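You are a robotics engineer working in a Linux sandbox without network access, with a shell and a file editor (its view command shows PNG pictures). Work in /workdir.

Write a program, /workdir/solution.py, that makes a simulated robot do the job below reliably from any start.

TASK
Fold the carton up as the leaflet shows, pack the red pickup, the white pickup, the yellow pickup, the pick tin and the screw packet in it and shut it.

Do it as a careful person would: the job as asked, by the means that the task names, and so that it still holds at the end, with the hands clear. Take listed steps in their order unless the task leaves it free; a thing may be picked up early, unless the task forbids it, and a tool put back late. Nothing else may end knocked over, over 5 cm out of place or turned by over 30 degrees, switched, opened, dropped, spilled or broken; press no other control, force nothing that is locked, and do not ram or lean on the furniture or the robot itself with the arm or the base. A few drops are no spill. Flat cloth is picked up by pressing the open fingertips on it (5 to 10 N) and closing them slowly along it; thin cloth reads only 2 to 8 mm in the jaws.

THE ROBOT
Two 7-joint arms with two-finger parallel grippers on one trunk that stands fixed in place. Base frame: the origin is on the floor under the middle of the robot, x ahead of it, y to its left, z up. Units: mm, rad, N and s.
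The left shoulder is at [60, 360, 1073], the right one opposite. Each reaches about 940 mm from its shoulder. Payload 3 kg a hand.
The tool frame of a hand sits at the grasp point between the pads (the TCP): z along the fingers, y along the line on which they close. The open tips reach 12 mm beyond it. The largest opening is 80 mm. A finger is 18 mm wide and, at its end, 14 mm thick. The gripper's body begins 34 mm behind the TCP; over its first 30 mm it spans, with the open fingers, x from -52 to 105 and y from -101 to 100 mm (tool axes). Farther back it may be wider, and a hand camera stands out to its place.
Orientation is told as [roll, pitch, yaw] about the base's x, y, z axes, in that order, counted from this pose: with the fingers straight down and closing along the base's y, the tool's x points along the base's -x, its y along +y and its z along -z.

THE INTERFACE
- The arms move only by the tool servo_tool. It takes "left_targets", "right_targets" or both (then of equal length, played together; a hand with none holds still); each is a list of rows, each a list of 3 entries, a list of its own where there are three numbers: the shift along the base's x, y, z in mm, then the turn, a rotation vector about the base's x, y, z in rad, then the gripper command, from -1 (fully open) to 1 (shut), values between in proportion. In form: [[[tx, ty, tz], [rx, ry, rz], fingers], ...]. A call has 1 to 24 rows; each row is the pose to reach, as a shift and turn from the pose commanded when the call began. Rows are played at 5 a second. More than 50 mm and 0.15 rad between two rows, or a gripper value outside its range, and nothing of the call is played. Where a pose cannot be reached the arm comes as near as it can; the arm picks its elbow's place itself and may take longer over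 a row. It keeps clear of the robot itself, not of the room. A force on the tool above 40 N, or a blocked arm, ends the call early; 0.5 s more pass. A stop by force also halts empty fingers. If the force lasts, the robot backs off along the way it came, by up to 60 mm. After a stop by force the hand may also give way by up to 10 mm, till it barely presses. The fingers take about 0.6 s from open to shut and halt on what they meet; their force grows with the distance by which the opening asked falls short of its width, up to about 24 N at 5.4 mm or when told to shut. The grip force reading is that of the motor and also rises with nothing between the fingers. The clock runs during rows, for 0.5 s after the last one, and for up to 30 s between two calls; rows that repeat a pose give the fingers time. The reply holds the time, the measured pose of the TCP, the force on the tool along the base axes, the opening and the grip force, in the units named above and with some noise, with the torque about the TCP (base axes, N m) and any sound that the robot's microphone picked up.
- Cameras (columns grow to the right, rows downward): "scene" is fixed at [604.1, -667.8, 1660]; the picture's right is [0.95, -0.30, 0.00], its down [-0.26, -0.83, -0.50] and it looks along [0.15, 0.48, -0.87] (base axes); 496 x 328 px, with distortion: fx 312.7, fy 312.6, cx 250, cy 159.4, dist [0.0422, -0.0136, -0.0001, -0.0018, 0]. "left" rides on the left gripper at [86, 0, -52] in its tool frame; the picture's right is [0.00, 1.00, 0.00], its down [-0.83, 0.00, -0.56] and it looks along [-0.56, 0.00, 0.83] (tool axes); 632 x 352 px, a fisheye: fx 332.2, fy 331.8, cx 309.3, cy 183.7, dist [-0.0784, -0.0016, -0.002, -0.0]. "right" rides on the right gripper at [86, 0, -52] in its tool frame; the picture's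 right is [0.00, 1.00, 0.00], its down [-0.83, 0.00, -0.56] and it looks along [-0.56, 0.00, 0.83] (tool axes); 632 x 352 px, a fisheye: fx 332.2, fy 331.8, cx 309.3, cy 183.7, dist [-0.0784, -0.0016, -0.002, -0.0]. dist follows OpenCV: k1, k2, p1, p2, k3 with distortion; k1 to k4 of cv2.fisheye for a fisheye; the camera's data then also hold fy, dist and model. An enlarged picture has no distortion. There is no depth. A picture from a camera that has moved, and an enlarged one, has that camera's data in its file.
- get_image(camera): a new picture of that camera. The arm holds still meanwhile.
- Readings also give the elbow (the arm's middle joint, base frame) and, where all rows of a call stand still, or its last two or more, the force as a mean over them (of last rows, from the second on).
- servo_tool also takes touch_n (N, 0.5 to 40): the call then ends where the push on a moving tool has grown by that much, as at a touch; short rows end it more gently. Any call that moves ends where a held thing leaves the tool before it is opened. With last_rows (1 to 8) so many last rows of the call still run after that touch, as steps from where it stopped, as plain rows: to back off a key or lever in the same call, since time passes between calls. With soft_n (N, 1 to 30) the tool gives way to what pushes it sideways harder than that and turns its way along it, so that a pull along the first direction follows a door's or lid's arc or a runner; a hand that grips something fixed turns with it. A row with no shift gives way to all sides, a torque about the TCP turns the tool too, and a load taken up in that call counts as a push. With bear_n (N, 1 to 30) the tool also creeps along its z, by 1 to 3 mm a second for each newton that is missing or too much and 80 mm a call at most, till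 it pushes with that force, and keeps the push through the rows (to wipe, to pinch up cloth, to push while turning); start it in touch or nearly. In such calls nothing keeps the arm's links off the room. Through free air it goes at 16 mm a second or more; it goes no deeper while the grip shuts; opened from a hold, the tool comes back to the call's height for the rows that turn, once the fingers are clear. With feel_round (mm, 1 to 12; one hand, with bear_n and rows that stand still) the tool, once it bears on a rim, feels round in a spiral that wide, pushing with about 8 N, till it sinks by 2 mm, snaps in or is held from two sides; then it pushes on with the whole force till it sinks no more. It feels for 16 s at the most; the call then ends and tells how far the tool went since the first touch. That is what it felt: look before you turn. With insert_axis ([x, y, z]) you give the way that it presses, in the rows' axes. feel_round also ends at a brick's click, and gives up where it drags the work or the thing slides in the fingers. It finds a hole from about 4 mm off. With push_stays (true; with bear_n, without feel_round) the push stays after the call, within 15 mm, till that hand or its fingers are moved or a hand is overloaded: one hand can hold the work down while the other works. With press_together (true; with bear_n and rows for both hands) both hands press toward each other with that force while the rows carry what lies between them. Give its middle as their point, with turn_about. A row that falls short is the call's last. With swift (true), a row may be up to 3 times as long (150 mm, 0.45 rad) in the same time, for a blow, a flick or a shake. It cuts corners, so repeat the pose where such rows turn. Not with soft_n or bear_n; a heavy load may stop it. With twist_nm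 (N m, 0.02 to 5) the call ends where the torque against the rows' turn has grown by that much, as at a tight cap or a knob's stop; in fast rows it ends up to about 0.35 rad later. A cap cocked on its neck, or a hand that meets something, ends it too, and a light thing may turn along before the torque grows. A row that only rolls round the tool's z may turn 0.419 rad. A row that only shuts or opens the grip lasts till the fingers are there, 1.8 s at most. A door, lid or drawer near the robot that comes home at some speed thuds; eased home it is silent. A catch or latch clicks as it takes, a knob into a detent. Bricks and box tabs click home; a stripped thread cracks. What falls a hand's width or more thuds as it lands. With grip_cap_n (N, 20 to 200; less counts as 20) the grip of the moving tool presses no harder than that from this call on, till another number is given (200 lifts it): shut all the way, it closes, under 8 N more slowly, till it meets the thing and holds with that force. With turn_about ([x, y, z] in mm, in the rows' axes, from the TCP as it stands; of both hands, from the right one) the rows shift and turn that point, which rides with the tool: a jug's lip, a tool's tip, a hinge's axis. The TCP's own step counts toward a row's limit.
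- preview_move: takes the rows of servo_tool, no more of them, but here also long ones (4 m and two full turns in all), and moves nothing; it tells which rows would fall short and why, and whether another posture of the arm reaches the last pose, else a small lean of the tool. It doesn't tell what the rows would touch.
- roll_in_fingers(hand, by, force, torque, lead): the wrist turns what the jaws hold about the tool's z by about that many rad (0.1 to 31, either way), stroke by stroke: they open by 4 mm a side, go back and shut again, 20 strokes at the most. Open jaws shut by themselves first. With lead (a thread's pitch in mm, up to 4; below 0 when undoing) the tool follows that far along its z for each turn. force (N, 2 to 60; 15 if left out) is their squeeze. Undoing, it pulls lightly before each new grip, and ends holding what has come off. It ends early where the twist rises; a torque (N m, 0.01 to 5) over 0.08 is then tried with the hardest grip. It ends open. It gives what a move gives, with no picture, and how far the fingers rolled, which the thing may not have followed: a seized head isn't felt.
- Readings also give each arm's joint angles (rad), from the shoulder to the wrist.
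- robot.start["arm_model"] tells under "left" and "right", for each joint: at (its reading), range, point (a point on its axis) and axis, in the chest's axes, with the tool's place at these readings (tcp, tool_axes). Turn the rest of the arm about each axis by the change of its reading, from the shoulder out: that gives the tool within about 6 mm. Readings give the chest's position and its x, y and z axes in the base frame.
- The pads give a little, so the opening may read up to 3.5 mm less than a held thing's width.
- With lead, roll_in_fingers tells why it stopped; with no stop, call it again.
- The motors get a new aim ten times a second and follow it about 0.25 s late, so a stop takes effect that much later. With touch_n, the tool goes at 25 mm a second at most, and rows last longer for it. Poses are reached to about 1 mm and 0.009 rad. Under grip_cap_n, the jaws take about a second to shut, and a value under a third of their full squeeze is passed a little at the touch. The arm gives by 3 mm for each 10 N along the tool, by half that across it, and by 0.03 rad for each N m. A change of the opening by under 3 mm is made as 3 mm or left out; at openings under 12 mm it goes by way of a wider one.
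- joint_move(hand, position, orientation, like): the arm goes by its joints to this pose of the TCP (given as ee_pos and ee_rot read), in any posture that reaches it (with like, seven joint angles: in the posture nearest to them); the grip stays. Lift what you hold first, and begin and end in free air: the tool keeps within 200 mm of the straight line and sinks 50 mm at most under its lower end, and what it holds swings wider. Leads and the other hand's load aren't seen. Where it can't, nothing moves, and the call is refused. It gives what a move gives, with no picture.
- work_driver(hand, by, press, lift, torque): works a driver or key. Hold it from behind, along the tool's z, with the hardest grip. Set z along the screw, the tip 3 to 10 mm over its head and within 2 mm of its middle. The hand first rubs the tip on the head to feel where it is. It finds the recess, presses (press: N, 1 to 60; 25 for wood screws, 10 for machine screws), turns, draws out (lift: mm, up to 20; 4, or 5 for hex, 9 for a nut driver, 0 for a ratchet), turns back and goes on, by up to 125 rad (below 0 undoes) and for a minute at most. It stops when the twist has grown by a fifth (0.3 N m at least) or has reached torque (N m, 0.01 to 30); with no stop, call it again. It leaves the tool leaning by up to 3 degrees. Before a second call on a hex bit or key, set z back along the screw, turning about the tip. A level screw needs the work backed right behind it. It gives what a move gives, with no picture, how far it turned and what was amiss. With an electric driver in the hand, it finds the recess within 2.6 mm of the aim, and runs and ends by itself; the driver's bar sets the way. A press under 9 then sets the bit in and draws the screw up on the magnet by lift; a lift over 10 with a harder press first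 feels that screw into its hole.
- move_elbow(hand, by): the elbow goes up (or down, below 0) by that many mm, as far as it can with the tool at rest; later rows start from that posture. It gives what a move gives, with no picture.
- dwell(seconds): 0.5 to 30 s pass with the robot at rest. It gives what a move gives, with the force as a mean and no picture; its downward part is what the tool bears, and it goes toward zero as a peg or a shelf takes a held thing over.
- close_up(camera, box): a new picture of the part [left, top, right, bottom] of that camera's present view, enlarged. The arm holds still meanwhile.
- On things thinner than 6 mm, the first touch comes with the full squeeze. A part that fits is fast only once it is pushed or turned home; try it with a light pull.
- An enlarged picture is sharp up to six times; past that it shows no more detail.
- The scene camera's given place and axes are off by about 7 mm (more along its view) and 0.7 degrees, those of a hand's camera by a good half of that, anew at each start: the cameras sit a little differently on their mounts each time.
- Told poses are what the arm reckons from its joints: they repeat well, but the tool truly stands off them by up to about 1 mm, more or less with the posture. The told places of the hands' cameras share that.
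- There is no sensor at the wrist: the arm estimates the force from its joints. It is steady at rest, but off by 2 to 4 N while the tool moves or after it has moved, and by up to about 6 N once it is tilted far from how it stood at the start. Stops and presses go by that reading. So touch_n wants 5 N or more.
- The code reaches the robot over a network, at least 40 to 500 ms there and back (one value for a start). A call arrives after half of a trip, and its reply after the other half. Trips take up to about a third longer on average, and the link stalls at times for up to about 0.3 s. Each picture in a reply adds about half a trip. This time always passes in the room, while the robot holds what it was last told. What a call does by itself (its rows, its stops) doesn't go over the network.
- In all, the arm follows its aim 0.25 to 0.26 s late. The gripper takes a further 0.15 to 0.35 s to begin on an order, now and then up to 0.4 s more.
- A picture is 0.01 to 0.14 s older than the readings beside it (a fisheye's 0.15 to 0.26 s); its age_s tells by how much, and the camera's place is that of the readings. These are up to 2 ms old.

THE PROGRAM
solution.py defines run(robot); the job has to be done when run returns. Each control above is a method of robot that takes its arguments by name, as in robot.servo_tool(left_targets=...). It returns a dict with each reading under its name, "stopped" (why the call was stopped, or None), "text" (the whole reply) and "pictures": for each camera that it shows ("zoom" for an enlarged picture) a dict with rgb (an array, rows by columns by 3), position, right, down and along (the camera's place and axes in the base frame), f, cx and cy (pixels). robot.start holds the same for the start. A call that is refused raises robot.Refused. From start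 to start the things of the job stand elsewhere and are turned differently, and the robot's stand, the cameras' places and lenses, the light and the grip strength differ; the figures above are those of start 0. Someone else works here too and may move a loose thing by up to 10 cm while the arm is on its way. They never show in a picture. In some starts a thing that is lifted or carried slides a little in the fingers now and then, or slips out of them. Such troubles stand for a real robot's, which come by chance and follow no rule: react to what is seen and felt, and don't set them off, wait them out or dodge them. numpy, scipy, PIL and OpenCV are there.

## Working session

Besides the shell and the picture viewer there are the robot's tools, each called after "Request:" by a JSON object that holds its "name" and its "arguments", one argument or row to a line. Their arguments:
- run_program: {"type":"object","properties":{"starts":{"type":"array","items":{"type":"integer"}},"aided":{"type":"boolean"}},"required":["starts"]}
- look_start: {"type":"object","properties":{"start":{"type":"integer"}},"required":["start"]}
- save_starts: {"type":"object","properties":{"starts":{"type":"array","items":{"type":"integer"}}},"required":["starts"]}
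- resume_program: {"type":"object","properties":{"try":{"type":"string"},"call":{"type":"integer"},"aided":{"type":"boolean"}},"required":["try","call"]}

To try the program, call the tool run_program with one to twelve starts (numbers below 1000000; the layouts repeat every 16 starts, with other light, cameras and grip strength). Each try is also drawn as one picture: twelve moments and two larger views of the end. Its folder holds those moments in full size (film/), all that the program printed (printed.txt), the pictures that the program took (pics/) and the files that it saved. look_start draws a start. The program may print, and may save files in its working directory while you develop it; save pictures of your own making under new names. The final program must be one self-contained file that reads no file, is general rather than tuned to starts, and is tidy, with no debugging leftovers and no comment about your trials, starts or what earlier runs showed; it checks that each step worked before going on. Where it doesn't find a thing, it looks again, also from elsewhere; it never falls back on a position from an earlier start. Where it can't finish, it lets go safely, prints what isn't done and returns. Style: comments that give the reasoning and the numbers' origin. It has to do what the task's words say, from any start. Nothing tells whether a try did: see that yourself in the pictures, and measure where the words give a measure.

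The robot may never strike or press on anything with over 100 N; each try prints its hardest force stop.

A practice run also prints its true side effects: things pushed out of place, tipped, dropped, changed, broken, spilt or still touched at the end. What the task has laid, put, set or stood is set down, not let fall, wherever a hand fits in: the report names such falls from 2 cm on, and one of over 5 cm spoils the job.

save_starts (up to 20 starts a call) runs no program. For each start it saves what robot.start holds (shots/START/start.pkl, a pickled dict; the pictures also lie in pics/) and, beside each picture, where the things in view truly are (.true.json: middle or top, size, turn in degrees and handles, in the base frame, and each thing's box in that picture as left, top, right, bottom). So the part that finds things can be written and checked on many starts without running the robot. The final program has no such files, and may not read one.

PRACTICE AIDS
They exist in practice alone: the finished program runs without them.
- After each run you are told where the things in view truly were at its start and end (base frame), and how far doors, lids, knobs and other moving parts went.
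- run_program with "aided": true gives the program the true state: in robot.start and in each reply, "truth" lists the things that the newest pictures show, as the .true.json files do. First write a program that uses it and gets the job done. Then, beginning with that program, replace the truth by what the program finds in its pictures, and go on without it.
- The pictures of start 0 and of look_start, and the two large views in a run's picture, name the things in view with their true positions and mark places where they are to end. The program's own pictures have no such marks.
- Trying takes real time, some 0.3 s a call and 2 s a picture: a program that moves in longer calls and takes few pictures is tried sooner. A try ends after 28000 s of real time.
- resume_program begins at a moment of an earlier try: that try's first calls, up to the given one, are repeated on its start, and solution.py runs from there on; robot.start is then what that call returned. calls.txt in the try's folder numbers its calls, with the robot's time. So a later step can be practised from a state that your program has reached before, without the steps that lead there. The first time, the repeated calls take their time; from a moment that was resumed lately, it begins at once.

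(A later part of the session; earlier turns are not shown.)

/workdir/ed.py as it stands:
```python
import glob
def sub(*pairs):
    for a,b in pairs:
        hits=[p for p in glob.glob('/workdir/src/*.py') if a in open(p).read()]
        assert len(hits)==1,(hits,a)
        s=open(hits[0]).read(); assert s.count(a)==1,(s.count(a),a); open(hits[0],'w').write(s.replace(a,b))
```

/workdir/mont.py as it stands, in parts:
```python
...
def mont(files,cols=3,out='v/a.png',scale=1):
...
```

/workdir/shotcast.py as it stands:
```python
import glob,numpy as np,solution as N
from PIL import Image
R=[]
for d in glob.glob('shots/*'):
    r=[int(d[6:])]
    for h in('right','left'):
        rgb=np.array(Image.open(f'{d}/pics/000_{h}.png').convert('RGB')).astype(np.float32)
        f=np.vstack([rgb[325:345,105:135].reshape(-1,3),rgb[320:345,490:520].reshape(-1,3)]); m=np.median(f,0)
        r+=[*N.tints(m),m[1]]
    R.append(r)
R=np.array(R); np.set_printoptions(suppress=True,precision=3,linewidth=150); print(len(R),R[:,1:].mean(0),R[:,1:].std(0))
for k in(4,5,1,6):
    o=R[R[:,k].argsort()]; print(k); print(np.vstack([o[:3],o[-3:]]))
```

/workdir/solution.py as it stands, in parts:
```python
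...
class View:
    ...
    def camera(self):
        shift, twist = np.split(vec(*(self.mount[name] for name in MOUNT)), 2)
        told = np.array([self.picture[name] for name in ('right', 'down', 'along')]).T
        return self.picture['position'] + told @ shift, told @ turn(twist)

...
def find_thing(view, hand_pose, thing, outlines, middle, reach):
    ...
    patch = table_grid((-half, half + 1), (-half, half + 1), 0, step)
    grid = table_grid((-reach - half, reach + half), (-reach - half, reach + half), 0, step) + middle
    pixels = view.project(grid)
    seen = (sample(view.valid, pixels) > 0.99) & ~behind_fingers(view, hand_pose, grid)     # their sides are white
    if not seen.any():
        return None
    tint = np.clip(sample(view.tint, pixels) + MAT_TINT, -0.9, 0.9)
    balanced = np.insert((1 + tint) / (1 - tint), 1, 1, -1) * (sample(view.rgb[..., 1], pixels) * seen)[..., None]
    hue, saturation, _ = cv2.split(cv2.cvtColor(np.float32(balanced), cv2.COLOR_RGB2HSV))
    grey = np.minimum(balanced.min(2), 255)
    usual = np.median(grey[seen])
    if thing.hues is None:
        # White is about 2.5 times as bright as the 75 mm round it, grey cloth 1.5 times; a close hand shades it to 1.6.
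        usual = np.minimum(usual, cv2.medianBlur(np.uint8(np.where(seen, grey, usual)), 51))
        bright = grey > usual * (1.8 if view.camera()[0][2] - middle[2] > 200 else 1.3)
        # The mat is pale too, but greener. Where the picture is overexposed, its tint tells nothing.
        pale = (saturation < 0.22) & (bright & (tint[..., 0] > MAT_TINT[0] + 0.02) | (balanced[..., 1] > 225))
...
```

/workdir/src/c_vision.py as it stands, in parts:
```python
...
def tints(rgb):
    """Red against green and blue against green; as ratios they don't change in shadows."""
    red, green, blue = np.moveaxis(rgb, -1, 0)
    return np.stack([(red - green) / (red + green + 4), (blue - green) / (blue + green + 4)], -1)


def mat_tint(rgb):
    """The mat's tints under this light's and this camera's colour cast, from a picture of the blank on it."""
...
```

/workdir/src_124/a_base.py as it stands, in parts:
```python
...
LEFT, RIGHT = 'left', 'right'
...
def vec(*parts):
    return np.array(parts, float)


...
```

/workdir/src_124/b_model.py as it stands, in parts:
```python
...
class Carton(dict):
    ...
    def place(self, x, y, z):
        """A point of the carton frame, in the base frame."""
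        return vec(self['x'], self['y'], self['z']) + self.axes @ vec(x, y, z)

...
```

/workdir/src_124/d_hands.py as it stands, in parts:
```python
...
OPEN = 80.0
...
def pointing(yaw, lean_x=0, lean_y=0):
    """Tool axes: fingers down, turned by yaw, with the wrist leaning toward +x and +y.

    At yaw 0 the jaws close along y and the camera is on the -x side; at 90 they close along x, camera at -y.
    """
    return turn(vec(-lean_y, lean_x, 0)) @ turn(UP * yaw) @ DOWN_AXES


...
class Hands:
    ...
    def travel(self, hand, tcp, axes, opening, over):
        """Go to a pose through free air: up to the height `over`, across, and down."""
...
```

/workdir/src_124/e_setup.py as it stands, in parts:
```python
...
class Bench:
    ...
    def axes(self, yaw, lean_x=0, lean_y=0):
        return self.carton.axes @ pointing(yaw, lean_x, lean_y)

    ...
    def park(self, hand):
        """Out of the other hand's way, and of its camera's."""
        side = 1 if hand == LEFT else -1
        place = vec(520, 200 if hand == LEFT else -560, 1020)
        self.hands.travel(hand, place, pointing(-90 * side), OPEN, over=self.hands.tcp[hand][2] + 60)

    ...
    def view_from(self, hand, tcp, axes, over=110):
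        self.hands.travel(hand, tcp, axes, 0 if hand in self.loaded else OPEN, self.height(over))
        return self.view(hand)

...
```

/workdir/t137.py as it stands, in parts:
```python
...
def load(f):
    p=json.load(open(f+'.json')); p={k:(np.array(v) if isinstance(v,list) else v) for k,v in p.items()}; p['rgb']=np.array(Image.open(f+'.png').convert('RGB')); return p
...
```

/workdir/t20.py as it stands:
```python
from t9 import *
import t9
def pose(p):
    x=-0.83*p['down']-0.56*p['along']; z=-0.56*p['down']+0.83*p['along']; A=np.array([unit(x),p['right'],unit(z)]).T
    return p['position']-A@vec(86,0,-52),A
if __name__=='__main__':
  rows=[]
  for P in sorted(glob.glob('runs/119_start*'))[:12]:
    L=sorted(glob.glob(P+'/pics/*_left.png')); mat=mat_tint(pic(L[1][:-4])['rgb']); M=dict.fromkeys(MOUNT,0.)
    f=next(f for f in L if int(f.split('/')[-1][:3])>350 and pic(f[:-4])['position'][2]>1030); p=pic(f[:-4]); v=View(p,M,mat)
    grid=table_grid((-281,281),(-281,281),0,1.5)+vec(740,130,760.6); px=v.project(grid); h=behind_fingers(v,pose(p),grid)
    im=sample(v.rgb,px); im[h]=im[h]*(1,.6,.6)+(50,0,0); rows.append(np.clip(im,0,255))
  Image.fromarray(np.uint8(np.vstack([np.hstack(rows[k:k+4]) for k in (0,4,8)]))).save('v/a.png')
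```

Request:
{"name": "save_starts", "arguments": {
  "starts": [259,260,261,262,263,264,265,266,267,268,269,270,271,272,273,274,275,276,277,278]
}}

```text
shots/259: start.pkl, pics/000_scene.true.json, pics/000_right.true.json, pics/000_left.true.json
shots/260: start.pkl, pics/000_scene.true.json, pics/000_right.true.json, pics/000_left.true.json
shots/261: start.pkl, pics/000_scene.true.json, pics/000_right.true.json, pics/000_left.true.json
shots/262: start.pkl, pics/000_scene.true.json, pics/000_right.true.json, pics/000_left.true.json
shots/263: start.pkl, pics/000_scene.true.json, pics/000_right.true.json, pics/000_left.true.json
shots/264: start.pkl, pics/000_scene.true.json, pics/000_right.true.json, pics/000_left.true.json
shots/265: start.pkl, pics/000_scene.true.json, pics/000_right.true.json, pics/000_left.true.json
shots/266: start.pkl, pics/000_scene.true.json, pics/000_right.true.json, pics/000_left.true.json
shots/267: start.pkl, pics/000_scene.true.json, pics/000_right.true.json, pics/000_left.true.json
shots/268: start.pkl, pics/000_scene.true.json, pics/000_right.true.json, pics/000_left.true.json
shots/269: start.pkl, pics/000_scene.true.json, pics/000_right.true.json, pics/000_left.true.json
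shots/270: start.pkl, pics/000_scene.true.json, pics/000_right.true.json, pics/000_left.true.json
shots/271: start.pkl, pics/000_scene.true.json, pics/000_right.true.json, pics/000_left.true.json
shots/272: start.pkl, pics/000_scene.true.json, pics/000_right.true.json, pics/000_left.true.json
shots/273: start.pkl, pics/000_scene.true.json, pics/000_right.true.json, pics/000_left.true.json
shots/274: start.pkl, pics/000_scene.true.json, pics/000_right.true.json, pics/000_left.true.json
shots/275: start.pkl, pics/000_scene.true.json, pics/000_right.true.json, pics/000_left.true.json
shots/276: start.pkl, pics/000_scene.true.json, pics/000_right.true.json, pics/000_left.true.json
shots/277: start.pkl, pics/000_scene.true.json, pics/000_right.true.json, pics/000_left.true.json
shots/278: start.pkl, pics/000_scene.true.json, pics/000_right.true.json, pics/000_left.true.json
```

Request:
{"name": "save_starts", "arguments": {
  "starts": [279,280,281,282,283,284,285,286,287,288,289,290,291,292,293,294,295,296,297,298]
}}

```text
shots/279: start.pkl, pics/000_scene.true.json, pics/000_right.true.json, pics/000_left.true.json
shots/280: start.pkl, pics/000_scene.true.json, pics/000_right.true.json, pics/000_left.true.json
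shots/281: start.pkl, pics/000_scene.true.json, pics/000_right.true.json, pics/000_left.true.json
shots/282: start.pkl, pics/000_scene.true.json, pics/000_right.true.json, pics/000_left.true.json
shots/283: start.pkl, pics/000_scene.true.json, pics/000_right.true.json, pics/000_left.true.json
shots/284: start.pkl, pics/000_scene.true.json, pics/000_right.true.json, pics/000_left.true.json
shots/285: start.pkl, pics/000_scene.true.json, pics/000_right.true.json, pics/000_left.true.json
shots/286: start.pkl, pics/000_scene.true.json, pics/000_right.true.json, pics/000_left.true.json
shots/287: start.pkl, pics/000_scene.true.json, pics/000_right.true.json, pics/000_left.true.json
shots/288: start.pkl, pics/000_scene.true.json, pics/000_right.true.json, pics/000_left.true.json
shots/289: start.pkl, pics/000_scene.true.json, pics/000_right.true.json, pics/000_left.true.json
shots/290: start.pkl, pics/000_scene.true.json, pics/000_right.true.json, pics/000_left.true.json
shots/291: start.pkl, pics/000_scene.true.json, pics/000_right.true.json, pics/000_left.true.json
shots/292: start.pkl, pics/000_scene.true.json, pics/000_right.true.json, pics/000_left.true.json
shots/293: start.pkl, pics/000_scene.true.json, pics/000_right.true.json, pics/000_left.true.json
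shots/294: start.pkl, pics/000_scene.true.json, pics/000_right.true.json, pics/000_left.true.json
shots/295: start.pkl, pics/000_scene.true.json, pics/000_right.true.json, pics/000_left.true.json
shots/296: start.pkl, pics/000_scene.true.json, pics/000_right.true.json, pics/000_left.true.json
shots/297: start.pkl, pics/000_scene.true.json, pics/000_right.true.json, pics/000_left.true.json
shots/298: start.pkl, pics/000_scene.true.json, pics/000_right.true.json, pics/000_left.true.json
```

Request:
{"name": "save_starts", "arguments": {
  "starts": [299,300,301,302,303,304,305,306,307,308,309,310,311,312,313,314,315,316,317,318]
}}

```text
shots/299: start.pkl, pics/000_scene.true.json, pics/000_right.true.json, pics/000_left.true.json
shots/300: start.pkl, pics/000_scene.true.json, pics/000_right.true.json, pics/000_left.true.json
shots/301: start.pkl, pics/000_scene.true.json, pics/000_right.true.json, pics/000_left.true.json
shots/302: start.pkl, pics/000_scene.true.json, pics/000_right.true.json, pics/000_left.true.json
shots/303: start.pkl, pics/000_scene.true.json, pics/000_right.true.json, pics/000_left.true.json
shots/304: start.pkl, pics/000_scene.true.json, pics/000_right.true.json, pics/000_left.true.json
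shots/305: start.pkl, pics/000_scene.true.json, pics/000_right.true.json, pics/000_left.true.json
shots/306: start.pkl, pics/000_scene.true.json, pics/000_right.true.json, pics/000_left.true.json
shots/307: start.pkl, pics/000_scene.true.json, pics/000_right.true.json, pics/000_left.true.json
shots/308: start.pkl, pics/000_scene.true.json, pics/000_right.true.json, pics/000_left.true.json
shots/309: start.pkl, pics/000_scene.true.json, pics/000_right.true.json, pics/000_left.true.json
shots/310: start.pkl, pics/000_scene.true.json, pics/000_right.true.json, pics/000_left.true.json
shots/311: start.pkl, pics/000_scene.true.json, pics/000_right.true.json, pics/000_left.true.json
shots/312: start.pkl, pics/000_scene.true.json, pics/000_right.true.json, pics/000_left.true.json
shots/313: start.pkl, pics/000_scene.true.json, pics/000_right.true.json, pics/000_left.true.json
shots/314: start.pkl, pics/000_scene.true.json, pics/000_right.true.json, pics/000_left.true.json
shots/315: start.pkl, pics/000_scene.true.json, pics/000_right.true.json, pics/000_left.true.json
shots/316: start.pkl, pics/000_scene.true.json, pics/000_right.true.json, pics/000_left.true.json
shots/317: start.pkl, pics/000_scene.true.json, pics/000_right.true.json, pics/000_left.true.json
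shots/318: start.pkl, pics/000_scene.true.json, pics/000_right.true.json, pics/000_left.true.json
```

```bash
cd /workdir && python3 shotcast.py; python3 -c "
from mont import mont
mont(['shots/%d/pics/000_%s.png'%(s,h) for s in (137,7,11,217) for h in ('right','left')],cols=4,scale=.5)"
```

```text
136 [  0.007  -0.02  109.268   0.005  -0.01  110.864] [ 0.026  0.022 15.027  0.018  0.02  17.739]
4
[[ 15.     -0.017   0.008 115.     -0.043   0.02   95.   ]
 [242.     -0.038  -0.024 106.     -0.036   0.019 100.   ]
 [227.      0.011  -0.034 136.     -0.034  -0.004 135.   ]
 [311.      0.055  -0.038  93.      0.055  -0.038 101.   ]
 [278.      0.025  -0.026 115.      0.056  -0.038 108.   ]
 [230.     -0.008   0.    120.      0.064  -0.04  115.   ]]
5
[[299.     -0.01    0.002 102.      0.023  -0.14  169.   ]
 [305.      0.005  -0.029 105.      0.02   -0.05   72.   ]
 [300.      0.024  -0.02   98.      0.028  -0.046 101.   ]
 [309.      0.018   0.012  78.     -0.016   0.031  93.   ]
 [266.      0.005   0.    104.     -0.032   0.032 111.   ]
 [  2.      0.02   -0.003 142.      0.011   0.037 129.   ]]
1
[[137.     -0.125   0.071 155.     -0.014   0.01  147.   ]
 [ 11.     -0.05   -0.044  93.      0.011  -0.022 135.   ]
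 [243.     -0.049   0.037 127.     -0.009   0.009 113.   ]
 [245.      0.066  -0.066 111.      0.014  -0.019 104.   ]
 [314.      0.069  -0.054 106.      0.019  -0.028 127.   ]
 [  7.      0.078  -0.058  98.      0.014  -0.01  102.   ]]
6
[[305.      0.005  -0.029 105.      0.02   -0.05   72.   ]
 [265.      0.026  -0.039  91.      0.024  -0.019  79.   ]
 [206.     -0.021   0.015  96.     -0.018   0.017  84.   ]
 [281.      0.021  -0.014 140.     -0.003   0.003 159.   ]
 [299.     -0.01    0.002 102.      0.023  -0.14  169.   ]
 [283.      0.022  -0.014 107.      0.011   0.003 186.   ]]
```

View /workdir/v/a.png

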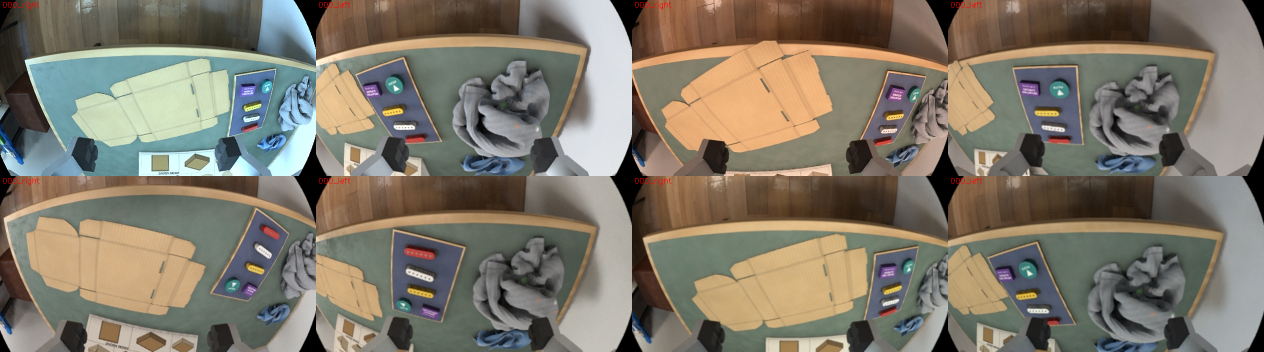

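```bash
cd /workdir && cat > shotcast.py <<'E'
import glob,numpy as np,solution as N
from PIL import Image
R=[]
for d in glob.glob('shots/*'):
    r=[int(d[6:])]
    for h in('right','left'):
        rgb=np.array(Image.open(f'{d}/pics/000_{h}.png').convert('RGB')).astype(np.float32)
        try: m=N.mat_tint(rgb)
        except N.Trouble: m=np.array([9,9.])
        t=N.tints(N.cv2.blur(rgb,(7,7))); k=np.linalg.norm(t-m,axis=-1)<.03
        r+=[*m,np.median(rgb[...,1][k]) if k.any() else 0]
    R.append(r)
R=np.array(R); np.set_printoptions(suppress=True,precision=3,linewidth=150); print(len(R),np.median(R[:,1:],0),R[:,1:].std(0))
for k in(1,2,3,4,5,6):
    o=R[R[:,k].argsort()]; print(k,[(int(r[0]),round(r[k],3)) for r in np.vstack([o[:5],o[-5:]]).tolist()])
E
python3 shotcast.py; python3 - <<'E'
import glob,numpy as np,solution as N
from PIL import Image
for d in ['runs/124_start138','runs/124_start140',sorted(glob.glob('runs/*_start83'))[-1],sorted(glob.glob('runs/*_start7'))[-1]]:
    for h in('right','left'):
        T=[]
        for f in sorted(glob.glob(f'{d}/pics/*_{h}.png'))[:40:4]:
            try: T.append(N.mat_tint(np.array(Image.open(f).convert('RGB')))[0])
            except N.Trouble: T.append(9)
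        print(d,h,np.round(T,3))
E
```

```text
136 [ -0.054  -0.043 145.5    -0.054  -0.042 124.   ] [ 0.027  0.021 27.418  0.027  0.022 23.192]
1 [(137, -0.177), (294, -0.122), (243, -0.109), (260, -0.1), (244, -0.099), (300, 0.005), (283, 0.006), (245, 0.007), (7, 0.013), (271, 0.02)]
2 [(0, -0.085), (7, -0.085), (308, -0.084), (264, -0.083), (290, -0.081), (294, 0.002), (243, 0.01), (225, 0.011), (244, 0.013), (137, 0.019)]
3 [(5, 99.0), (204, 105.0), (309, 108.0), (274, 114.0), (240, 114.0), (300, 243.0), (283, 244.0), (232, 255.0), (271, 255.0), (209, 255.0)]
4 [(242, -0.093), (203, -0.09), (260, -0.089), (307, -0.089), (273, -0.088), (318, 0.02), (280, 0.025), (289, 0.028), (311, 0.041), (278, 0.046)]
5 [(305, -0.092), (228, -0.086), (270, -0.083), (308, -0.078), (230, -0.077), (309, 0.008), (232, 0.011), (296, 0.012), (209, 0.022), (299, 0.031)]
6 [(305, 85.0), (204, 87.0), (238, 89.0), (8, 95.0), (297, 95.0), (251, 184.0), (209, 186.0), (208, 189.0), (280, 190.0), (296, 215.0)]Traceback (most recent call last):
  File "<stdin>", line 3, in <module>
IndexError: list index out of range
```

```bash
cd /workdir && python3 -c "
from mont import mont
mont(['shots/%d/pics/000_right.png'%s for s in (232,271,209,300,283,245,294,243)]+['shots/%d/pics/000_left.png'%s for s in (296,280,278,311,299,289,305,242)],cols=4,scale=.5)"; python3 - <<'E'
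import glob,numpy as np,solution as N
from PIL import Image
for d in ['runs/124_start138','runs/124_start140',sorted(glob.glob('runs/*_start83'))[-1]]:
    for h in('right','left'):
        T=[]
        for f in sorted(glob.glob(f'{d}/pics/*_{h}.png'))[:40:4]:
            try: T.append(N.mat_tint(np.array(Image.open(f).convert('RGB')))[0])
            except N.Trouble: T.append(9)
        print(d,h,np.round(T,3))
E
```

```text
runs/124_start138 right [ 0.021 -0.03  -0.025 -0.027 -0.027 -0.028 -0.029 -0.029 -0.03  -0.029]
runs/124_start138 left [-0.024 -0.024 -0.024 -0.025 -0.025  0.028 -0.027 -0.025  0.032 -0.023]
runs/124_start140 right [-0.08  -0.079 -0.075 -0.079 -0.078 -0.08  -0.077 -0.078 -0.078 -0.081]
runs/124_start140 left [-0.09  -0.084 -0.083 -0.084 -0.031 -0.083 -0.084 -0.084 -0.084 -0.082]
runs/108_start83 right [-0.094 -0.097 -0.092 -0.095 -0.095 -0.096 -0.098 -0.097 -0.095 -0.097]
runs/108_start83 left [-0.119 -0.126 -0.126 -0.128 -0.127 -0.071 -0.107 -0.13  -0.13 ]
```

View /workdir/v/a.png

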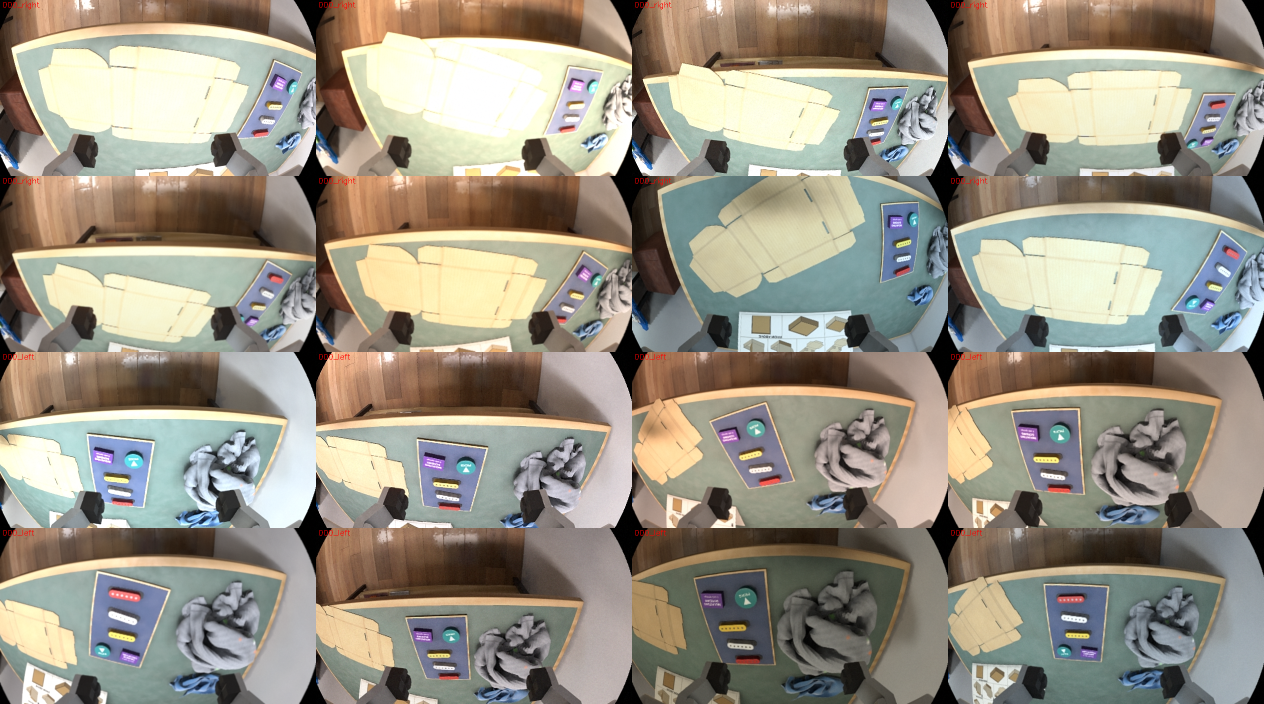

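```bash
cd /workdir && python3 - <<'E'
from ed import sub
sub(("""        for x, y in ((720, -240), (700, 0), (680, -460)):
            self.hands.travel(RIGHT, vec(x, y, 1030), pointing(0, 20), OPEN, over=1030)
            view = self.view(RIGHT)
""","""        for x, y in ((720, -240), (720, -120), (680, -460)):
            with contextlib.suppress(Blocked):      # as near as the arm gets will do for a look
                self.hands.travel(RIGHT, vec(x, y, 1030), pointing(0, 20), OPEN, over=1030)
            self.mat.pop(RIGHT, None)               # it is only right if the blank was in the picture
            view = self.view(RIGHT)
"""),
("""        self.park(RIGHT)
        views = [self.view_from(LEFT, self.carton.place(*point), self.axes(*angles))
                 for point, angles in (((20, 90, 210)""","""        self.park(RIGHT)
        self.mat.pop(LEFT, None)
        views = [self.view_from(LEFT, self.carton.place(*point), self.axes(*angles))
                 for point, angles in (((20, 90, 210)"""))
E
./fin; ls -t *.py | head -20 | tr '\n' ' '; ls runs/*/it*.pkl | wc -l; grep -l "it\*" *.py
```

```text
1921 lines
solution.py shotcast.py casts3.py casts2.py casts.py t137.py final_124.py t130.py final_123.py x_try_old.py t24.py t23.py t22.py t21.py t20.py t19.py final_118.py t18.py t17.py t16.py 657
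it.py
```

```bash
cd /workdir && cat t24.py; echo ----; cat t22.py; nproc
```

```text
from t20 import *
from multiprocessing import Pool
cv2.setNumThreads(1)
OLD={}; exec(''.join(open(f).read() for f in sorted(glob.glob('src_118/[a-i]_*.py'))),OLD)
def job(P):
    L=sorted(glob.glob(P+'/pics/*_left.png')); mat=mat_tint(pic(L[1][:-4])['rgb']); M=dict.fromkeys(MOUNT,0.); out=[]; th=THINGS[1]
    for f in L:
        if int(f.split('/')[-1][:3])<350: continue
        p=pic(f[:-4]); tcp,A=pose(p)
        wide=abs(tcp[2]-970.6)<4 and abs(A[1,2]-0.26)<.03; close=abs(tcp[2]-840.6)<4
        if not(wide or close): continue
        v=View(p,M,mat); mid=vec(tcp[0],tcp[1]-40*wide,760.6); R=230 if wide else 90
        a=OLD['find_thing'](v,th,[th],mid,R); sa=OLD['LAST']; b=find_thing(v,(tcp,A),th,[th],mid,R); sb=t9.LAST
        out.append((f[5:].replace('/pics','')[:-9],wide,a and a[0][:2],sa,b and b[0][:2],sb,tcp[:2]))
    return out
if __name__=='__main__':
    with Pool(2) as p: R=sum(p.map(job,sorted(glob.glob('runs/11[789]_start*')+glob.glob('runs/108_start*'))),[])
    print(len(R))
    for w in (1,0):
        S=[r for r in R if r[1]==w and r[4] is not None and (w or np.hypot(*(r[4]-r[6]))<25)]; print('wide' if w else 'close',len(S),np.percentile([r[5] for r in S],[0,5,25,50]).round(2))
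    for n,w,a,sa,b,sb,t in R:
        if (a is None)!=(b is None) or (a is not None and np.hypot(*(a-b))>3) or (w and b is not None and sb<.8): print(n,'wide' if w else 'close',a if a is None else a.round(),round(sa,2),'->',b if b is None else b.round(),round(sb,2),'tcp',t.round())
----
from t20 import *
th=THINGS[1]; rows=[]
for P,n,mid in (('118_start100',415,None),('119_start113',573,None),('119_start113',653,vec(655,-105,760.6)),('117_start86',543,None)):
    P='runs/'+P+'/pics/'; L=sorted(glob.glob(P+'*_left.png')); mat=mat_tint(pic(L[1][:-4])['rgb']); M=dict.fromkeys(MOUNT,0.)
    p=pic(P+f'{n}_left'); tcp,A=pose(p); v=View(p,M,mat); mid=vec(tcp[0],tcp[1]-40,760.6) if mid is None else mid
    grid=table_grid((-281,281),(-281,281),0,1.5)+mid; px=v.project(grid); seen=(sample(v.valid,px)>.99)&~behind_fingers(v,(tcp,A),grid)
    tint=np.clip(sample(v.tint,px)+MAT_TINT,-.9,.9); bal=np.insert((1+tint)/(1-tint),1,1,-1)*(sample(v.rgb[...,1],px)*seen)[...,None]
    h,s,_=cv2.split(cv2.cvtColor(np.float32(bal),cv2.COLOR_RGB2HSV)); m=np.minimum(bal.min(2),255)
    u=np.median(m[seen]); u2=np.minimum(u,cv2.medianBlur(np.uint8(np.where(seen,m,u)),51))
    pale=(s<.22)&(m>1.3*u2)&(tint[...,0]>MAT_TINT[0]+.02); print(P,n,mat,u)
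    rows.append(np.hstack([np.clip(bal,0,255),np.dstack([pale*255]*3)]))
Image.fromarray(np.uint8(np.vstack([np.hstack(rows[:2]),np.hstack(rows[2:])]))).save('v/a.png')
2
```

```bash
cd /workdir && cat > t25.py <<'E'
import glob,pickle,numpy as np,cv2,sys
from multiprocessing import Pool
cv2.setNumThreads(1)
src=open('solution.py').read()
A={};exec(src,A)
old="    hue, saturation, _ = cv2.split("
B={};exec(src.replace(old,"    balanced = np.minimum(balanced, 255)\n"+old),B)
CAST={'none':(1,1,1),'cyan':(.77,1,1.13),'cyan+':(1.0,1.3,1.47),'warm':(1.2,1,.88),'warm+':(1.56,1.3,1.14),'bright':(1.35,1.35,1.35)}
def job(f):
    d=pickle.load(open(f,'rb')); t=d['truth'].get(d['thing']); out=[]
    if not t or t['tilt']>5: return out
    p=d['pic']; M=np.array([p[k] for k in('right','down','along')]).T
    tool=M@np.array([[0,1,0],[-.83,0,-.56],[-.56,0,.83]]); tcp=p['position']-tool@A['CAMERA']
    if tool[2,2]>-.99: return out
    for c,g in CAST.items():
        rgb=p['rgb'].astype(float); rgb=np.where(rgb.min(2,keepdims=True)>245,rgb*1.1,rgb)
        q=dict(p,rgb=np.clip(rgb*g,0,255)); mat=np.tanh(np.arctanh(d['mat'])+np.log(np.array([g[0],g[2]])/g[1])/2)
        for n,N in(('A',A),('B',B)):
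            th=[x for x in N['THINGS'] if x.name==d['thing']][0]
            r=N['find_thing'](N['View'](q,d['mount'],mat),(tcp,tool),th,[th],np.array([*t['centre'][:2],760.6]),45)
            out.append((d['thing'],c,n,np.hypot(*(r[0][:2]-t['centre'][:2])) if r else 99))
    return out
if __name__=='__main__':
    fs=sorted(glob.glob('runs/*/it*.pkl'))[::3]
    with Pool(2) as p: R=sum(p.map(job,fs),[])
    for th in sorted({r[0] for r in R}):
        print(th.ljust(14),end=' ')
        for c in CAST:
            print(c,*['%d/%d'%(sum(e>5 for e in E),sum(e==99 for e in E)) for n in 'AB' for E in [[r[3] for r in R if r[:3]==(th,c,n)]]],end=' | ')
        print(len([r for r in R if r[:3]==(th,'none','A')]))
E
time python3 t25.py
```

```text
multiprocessing.pool.RemoteTraceback: 
"""
Traceback (most recent call last):
  File "/workdir/t25.py", line 10, in job
    d=pickle.load(open(f,'rb')); t=d['truth'].get(d['thing']); out=[]
                                                  ~^^^^^^^^^
KeyError: 'thing'
"""

The above exception was the direct cause of the following exception:

Traceback (most recent call last):
  File "/workdir/t25.py", line 25, in <module>
    with Pool(2) as p: R=sum(p.map(job,fs),[])
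                             ~~~~~^^^^^^^^
KeyError: 'thing'

real	1m58.186s
user	3m34.501s
sys	0m2.958s
```

```bash
cd /workdir && sed -i "s/t=d\['truth'\].get(d\['thing'\])/t=d['truth'].get(d.get('thing'))/; s/\[::3\]/[1::2]/" t25.py && time python3 t25.py
```

```text
pick tin       none 0/0 0/0 | cyan 0/0 0/0 | cyan+ 0/0 0/0 | warm 0/0 0/0 | warm+ 0/0 0/0 | bright 0/0 0/0 | 60
red pickup     none 3/0 3/0 | cyan 3/0 3/0 | cyan+ 3/0 3/0 | warm 3/0 3/0 | warm+ 3/0 3/0 | bright 3/0 3/0 | 54
screw packet   none 2/0 2/0 | cyan 1/0 1/0 | cyan+ 1/0 1/0 | warm 2/0 2/0 | warm+ 2/0 2/0 | bright 2/0 2/0 | 55
white pickup   none 0/0 0/0 | cyan 1/0 1/0 | cyan+ 1/1 0/0 | warm 0/0 0/0 | warm+ 4/4 3/3 | bright 0/0 0/0 | 48
yellow pickup  none 0/0 0/0 | cyan 0/0 0/0 | cyan+ 0/0 0/0 | warm 0/0 0/0 | warm+ 2/0 2/0 | bright 0/0 0/0 | 51
real	3m17.449s
user	6m5.176s
sys	0m5.865s
```

```bash
cd /workdir && python3 - <<'E'
from ed import sub
sub(("""    hue, saturation, _ = cv2.split(cv2.cvtColor(np.float32(balanced), cv2.COLOR_RGB2HSV))
    grey = np.minimum(balanced.min(2), 255)
""","""    hue, saturation, _ = cv2.split(cv2.cvtColor(np.float32(np.minimum(balanced, 255)), cv2.COLOR_RGB2HSV))
    grey = np.minimum(balanced.min(2), 255)
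"""))
E
./fin; diff final_124.py solution.py; python3 -c "import solution"
```

```text
1921 lines
186c186
< CARD_REDNESS = 0.14     # (R-G)/(R+G) of card less that of the green mat, in light and shade alike
---
> CARD_TINT = vec(0.14, -0.10)    # (R-G)/(R+G) and (B-G)/(B+G) of card less those of the green mat
196c196
<     """The commonest greenish tint of a picture of the table: the mat, with this camera's colour cast."""
---
>     """The mat's tints under this light's and this camera's colour cast, from a picture of the blank on it."""
199,200c199,205
<     tint = tint[(tint[:, 0] < 0) & (tint[:, 1] < 0.04)]
<     if len(tint) < 2000:
---
>     counts, bounds, _ = np.histogram2d(*tint.T, 100, [(-0.5, 0.5)] * 2)
>     counts = cv2.GaussianBlur(counts, (0, 0), 1.5)
>     # A cast shifts all tints alike, even till card reads green. So look for two common tints that differ as these do.
>     pairs = np.minimum(counts, np.roll(counts, np.int32(np.round(-100 * CARD_TINT)), (0, 1)))
>     rough = bounds[list(np.unravel_index(pairs.argmax(), pairs.shape))] + 0.005
>     near = tint[(abs(tint - rough) < (0.02, 0.04)).all(1)]
>     if len(near) < 2000:
202,203c207
<     counts, bounds = np.histogram(tint[:, 0], 40, (-0.2, 0))
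<     return np.median(tint[abs(tint[:, 0] - bounds[counts.argmax()]) < 0.015], 0)
---
>     return np.median(near, 0)
221c225
<         self.redness = self.tint[..., 0] / CARD_REDNESS         # 0 on the mat, 1 on card
---
>         self.redness = self.tint[..., 0] / np.float32(CARD_TINT[0])     # 0 on the mat, 1 on card
761,762c765,768
<         for x, y in ((720, -240), (700, 0), (680, -460)):
<             self.hands.travel(RIGHT, vec(x, y, 1030), pointing(0, 20), OPEN, over=1030)
---
>         for x, y in ((720, -240), (720, -120), (680, -460)):
>             with contextlib.suppress(Blocked):      # as near as the arm gets will do for a look
>                 self.hands.travel(RIGHT, vec(x, y, 1030), pointing(0, 20), OPEN, over=1030)
>             self.mat.pop(RIGHT, None)               # it is only right if the blank was in the picture
893a900
>         self.mat.pop(LEFT, None)
1469c1476
<     hue, saturation, _ = cv2.split(cv2.cvtColor(np.float32(balanced), cv2.COLOR_RGB2HSV))
---
>     hue, saturation, _ = cv2.split(cv2.cvtColor(np.float32(np.minimum(balanced, 255)), cv2.COLOR_RGB2HSV))
```

Request:
{"name": "run_program", "arguments": {
  "starts": [137,271,232,209,245,294,243,278,311,305,296,230]
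}}

```text
start 137: the program ran to its end; ended at 1177 s after 546 calls; force stops 0; side effects: none; picture: runs/131_start137/film.png
truly, at the start (base frame, mm): carton middle [722.0, -211.0, 741.0], turned -162.0 degrees; red pickup middle [820.0, 116.0, 758.0], turned -74.0 degrees; carton inside top [722.0, -212.0, 743.0], turned -162.0 degrees; white pickup middle [765.0, 96.0, 758.0], turned -83.0 degrees; yellow pickup middle [710.0, 77.0, 758.0], turned -76.0 degrees; pick tin middle [628.0, 107.0, 757.0], turned -68.0 degrees; screw packet middle [644.0, 28.0, 757.0], turned -84.0 degrees; grey t-shirt middle [715.0, 356.0, 781.0], its own corners (two of the hem, then the upper outer ends) [[579.0, 400.0, 742.0], [715.0, 374.0, 741.0], [629.0, 279.0, 743.0], [645.0, 434.0, 741.0]], the middle of its top edge [854.0, 347.0, 749.0], 13% lying open; carton right side middle [616.0, -246.0, 741.0], turned to 0.0 degrees (shut 90.0, open 0.0); carton right front ear middle [581.0, -139.0, 741.0], turned to -0.0 degrees (shut 90.0, open 0.0); packing board middle [720.0, 85.0, 744.0], turned -78.0 degrees; carton right back ear middle [651.0, -351.0, 741.0], turned to 0.0 degrees (shut 90.0, open 0.0); carton front wall middle [687.0, -105.0, 741.0], turned to -0.0 degrees (shut 90.0, open 0.0); carton wall top middle [678.0, -79.0, 741.0], turned to -0.0 degrees (shut 90.0, open 0.0); carton inner wall middle [669.0, -53.0, 741.0], turned to -0.0 degrees (shut 90.0, open 0.0); carton back wall middle [757.0, -317.0, 741.0], turned to -0.0 degrees (shut 90.0, open 0.0)
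truly, at the end (base frame, mm): carton middle [625.0, -129.0, 741.0], turned -179.0 degrees; red pickup middle [583.0, -103.0, 752.0], turned -90.0 degrees; carton inside top [625.0, -131.0, 743.0], turned -179.0 degrees; white pickup middle [623.0, -102.0, 752.0], turned -89.0 degrees; yellow pickup middle [663.0, -103.0, 752.0], turned -90.0 degrees; pick tin middle [654.0, -176.0, 751.0], turned -28.0 degrees; screw packet middle [585.0, -174.0, 751.0], turned -85.0 degrees; grey t-shirt middle [715.0, 356.0, 781.0], its own corners (two of the hem, then the upper outer ends) [[579.0, 400.0, 742.0], [715.0, 374.0, 741.0], [629.0, 279.0, 743.0], [645.0, 434.0, 741.0]], the middle of its top edge [854.0, 347.0, 749.0], 13% lying open; carton wall top middle [624.0, -46.0, 791.0], turned to 89.9 degrees (shut 90.0, open 0.0); packing board middle [720.0, 85.0, 744.0], turned -78.0 degrees; carton front wall middle [624.0, -43.0, 766.0], turned to 89.4 degrees (shut 90.0, open 0.0); carton inner wall middle [624.0, -50.0, 766.0], turned to 89.3 degrees (shut 90.0, open 0.0); carton right side middle [538.0, -130.0, 766.0], turned to 89.2 degrees (shut 90.0, open 0.0); carton right lid wing middle [545.0, -134.0, 772.0], turned to 97.5 degrees (shut 90.0, open 0.0); carton lid middle [625.0, -137.0, 791.0], turned to 92.5 degrees (shut 90.0, open 0.0); carton right back ear middle [566.0, -213.0, 766.0], turned to 89.4 degrees (shut 90.0, open 0.0)
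truly, parts that move: carton right side turns from 90 (shut) to 0 (open) degrees: 0 at the start, 0 to 139.3 on the way, 89.2 at the end; carton right front ear turns from 90 (shut) to 0 (open) degrees: -0 at the start, -5.9 to 122.2 on the way, 89.6 at the end; carton right back ear turns from 90 (shut) to 0 (open) degrees: 0 at the start, -6 to 161.9 on the way, 89.4 at the end; carton front wall turns from 90 (shut) to 0 (open) degrees: -0 at the start, -0.5 to 93.3 on the way, 89.4 at the end; carton wall top turns from 90 (shut) to 0 (open) degrees: -0 at the start, -0.5 to 98.5 on the way, 89.9 at the end; carton inner wall turns from 90 (shut) to 0 (open) degrees: -0 at the start, -0 to 109.6 on the way, 89.3 at the end; carton back wall turns from 90 (shut) to 0 (open) degrees: -0 at the start, -0.7 to 90.6 on the way, 87.5 at the end; carton left side turns from 90 (shut) to 0 (open) degrees: 0 at the start, -0.1 to 143.9 on the way, 91 at the end
The carton is folded, packed and shut.

start 271: the program ran to its end; ended at 42 s after 22 calls; force stops 0; side effects: none; picture: runs/131_start271/film.png
truly, at the start (base frame, mm): carton middle [699.0, -319.0, 741.0], turned 163.0 degrees; red pickup middle [829.0, 23.0, 758.0], turned -86.0 degrees; carton inside top [699.0, -321.0, 743.0], turned 163.0 degrees; white pickup middle [771.0, 15.0, 758.0], turned -95.0 degrees; yellow pickup middle [713.0, 7.0, 758.0], turned -88.0 degrees; pick tin middle [640.0, 54.0, 757.0], turned -80.0 degrees; screw packet middle [639.0, -26.0, 757.0], turned -96.0 degrees; carton right back ear middle [561.0, -393.0, 741.0], turned to 0.0 degrees (shut 90.0, open 0.0); carton right side middle [593.0, -287.0, 741.0], turned to 0.0 degrees (shut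 90.0, open 0.0); carton right lid wing middle [538.0, -500.0, 741.0], turned to 0.0 degrees (shut 90.0, open 0.0); carton back wall middle [667.0, -426.0, 741.0], turned to -0.0 degrees (shut 90.0, open 0.0); carton right front ear middle [626.0, -179.0, 741.0], turned to -0.0 degrees (shut 90.0, open 0.0); grey t-shirt middle [715.0, 306.0, 781.0], its own corners (two of the hem, then the upper outer ends) [[579.0, 350.0, 742.0], [715.0, 324.0, 741.0], [629.0, 229.0, 743.0], [645.0, 385.0, 741.0]], the middle of its top edge [854.0, 297.0, 749.0], 13% lying open; carton lid middle [635.0, -527.0, 741.0], turned to -0.0 degrees (shut 90.0, open 0.0); carton front wall middle [732.0, -213.0, 741.0], turned to -0.0 degrees (shut 90.0, open 0.0); carton wall top middle [740.0, -186.0, 741.0], turned to -0.0 degrees (shut 90.0, open 0.0)
truly, at the end (base frame, mm): carton middle [699.0, -319.0, 741.0], turned 163.0 degrees; red pickup middle [829.0, 23.0, 758.0], turned -86.0 degrees; carton inside top [699.0, -321.0, 743.0], turned 163.0 degrees; white pickup middle [771.0, 15.0, 758.0], turned -95.0 degrees; yellow pickup middle [713.0, 7.0, 758.0], turned -88.0 degrees; pick tin middle [640.0, 54.0, 757.0], turned -80.0 degrees; screw packet middle [639.0, -26.0, 757.0], turned -96.0 degrees; carton right lid wing middle [538.0, -500.0, 741.0], turned to 0.0 degrees (shut 90.0, open 0.0); carton lid flap middle [606.0, -624.0, 741.0], turned to 0.0 degrees (shut 90.0, open 0.0); carton lid middle [635.0, -527.0, 741.0], turned to -0.0 degrees (shut 90.0, open 0.0); grey t-shirt middle [715.0, 306.0, 781.0], its own corners (two of the hem, then the upper outer ends) [[579.0, 350.0, 742.0], [715.0, 324.0, 741.0], [629.0, 229.0, 743.0], [645.0, 385.0, 741.0]], the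 middle of its top edge [854.0, 297.0, 749.0], 13% lying open; carton right back ear middle [561.0, -393.0, 741.0], turned to 0.0 degrees (shut 90.0, open 0.0); carton back wall middle [667.0, -426.0, 741.0], turned to -0.0 degrees (shut 90.0, open 0.0); carton left lid wing middle [731.0, -560.0, 741.0], turned to 0.0 degrees (shut 90.0, open 0.0); carton left back ear middle [773.0, -458.0, 741.0], turned to 0.0 degrees (shut 90.0, open 0.0); packing board middle [724.0, 13.0, 744.0], turned -90.0 degrees
truly, parts that move: carton right back ear turns from 90 (shut) to 0 (open) degrees: 0 at the start, 0 to 0 on the way, 0 at the end; carton right side turns from 90 (shut) to 0 (open) degrees: 0 at the start, 0 to 0 on the way, 0 at the end; carton right lid wing turns from 90 (shut) to 0 (open) degrees: 0 at the start, 0 to 0 on the way, 0 at the end; carton back wall turns from 90 (shut) to 0 (open) degrees: -0 at the start, -0 to -0 on the way, -0 at the end; carton right front ear turns from 90 (shut) to 0 (open) degrees: -0 at the start, -0 to -0 on the way, -0 at the end; carton lid turns from 90 (shut) to 0 (open) degrees: -0 at the start, -0 to -0 on the way, -0 at the end; carton front wall turns from 90 (shut) to 0 (open) degrees: -0 at the start, -0 to -0 on the way, -0 at the end; carton wall top turns from 90 (shut) to 0 (open) degrees: -0 at the start, -0 to -0 on the way, -0 at the end
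Taking a step again after trouble with the blank was not found.
Gave up: the blank was not found. Not done: laying out the blank; the sides and their ears; the front wall; the back wall; the lid's wings and flap; packing; shutting the lid.

start 232: the program ran to its end; ended at 1193 s after 538 calls; force stops 0; side effects: none; picture: runs/131_start232/film.png
truly, at the start (base frame, mm): carton middle [721.0, -164.0, 741.0], turned 173.0 degrees; red pickup middle [840.0, 157.0, 758.0], turned -94.0 degrees; carton inside top [720.0, -166.0, 743.0], turned 173.0 degrees; white pickup middle [781.0, 157.0, 758.0], turned -103.0 degrees; yellow pickup middle [723.0, 157.0, 758.0], turned -96.0 degrees; pick tin middle [656.0, 213.0, 757.0], turned -88.0 degrees; screw packet middle [645.0, 133.0, 757.0], turned -104.0 degrees; carton right back ear middle [596.0, -259.0, 741.0], turned to 0.0 degrees (shut 90.0, open 0.0); carton right side middle [610.0, -150.0, 741.0], turned to 0.0 degrees (shut 90.0, open 0.0); carton back wall middle [706.0, -274.0, 741.0], turned to -0.0 degrees (shut 90.0, open 0.0); carton right lid wing middle [592.0, -370.0, 741.0], turned to 0.0 degrees (shut 90.0, open 0.0); carton right front ear middle [625.0, -38.0, 741.0], turned to -0.0 degrees (shut 90.0, open 0.0); carton lid middle [692.0, -380.0, 741.0], turned to 0.0 degrees (shut 90.0, open 0.0); carton front wall middle [735.0, -54.0, 741.0], turned to -0.0 degrees (shut 90.0, open 0.0); carton wall top middle [739.0, -26.0, 741.0], turned to -0.0 degrees (shut 90.0, open 0.0); carton left back ear middle [816.0, -288.0, 741.0], turned to 0.0 degrees (shut 90.0, open 0.0)
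truly, at the end (base frame, mm): carton middle [625.0, -129.0, 741.0], turned -179.0 degrees; red pickup middle [583.0, -102.0, 752.0], turned -89.0 degrees; carton inside top [625.0, -130.0, 743.0], turned -179.0 degrees; white pickup middle [624.0, -98.0, 752.0], turned -89.0 degrees; yellow pickup middle [663.0, -102.0, 752.0], turned -89.0 degrees; pick tin middle [655.0, -175.0, 751.0], turned -47.0 degrees; screw packet middle [586.0, -173.0, 751.0], turned -89.0 degrees; packing board middle [735.0, 161.0, 744.0], turned -98.0 degrees; carton wall top middle [624.0, -45.0, 791.0], turned to 90.1 degrees (shut 90.0, open 0.0); carton front wall middle [624.0, -42.0, 766.0], turned to 89.4 degrees (shut 90.0, open 0.0); carton inner wall middle [624.0, -49.0, 766.0], turned to 89.1 degrees (shut 90.0, open 0.0); grey t-shirt middle [715.0, 456.0, 781.0], its own corners (two of the hem, then the upper outer ends) [[579.0, 500.0, 742.0], [715.0, 474.0, 741.0], [629.0, 379.0, 743.0], [645.0, 534.0, 741.0]], the middle of its top edge [854.0, 447.0, 749.0], 13% lying open; carton right side middle [538.0, -130.0, 766.0], turned to 89.8 degrees (shut 90.0, open 0.0); carton right lid wing middle [545.0, -134.0, 769.0], turned to 96.9 degrees (shut 90.0, open 0.0); carton lid middle [625.0, -136.0, 788.0], turned to 94.2 degrees (shut 90.0, open 0.0); carton right back ear middle [567.0, -213.0, 766.0], turned to 89.4 degrees (shut 90.0, open 0.0)
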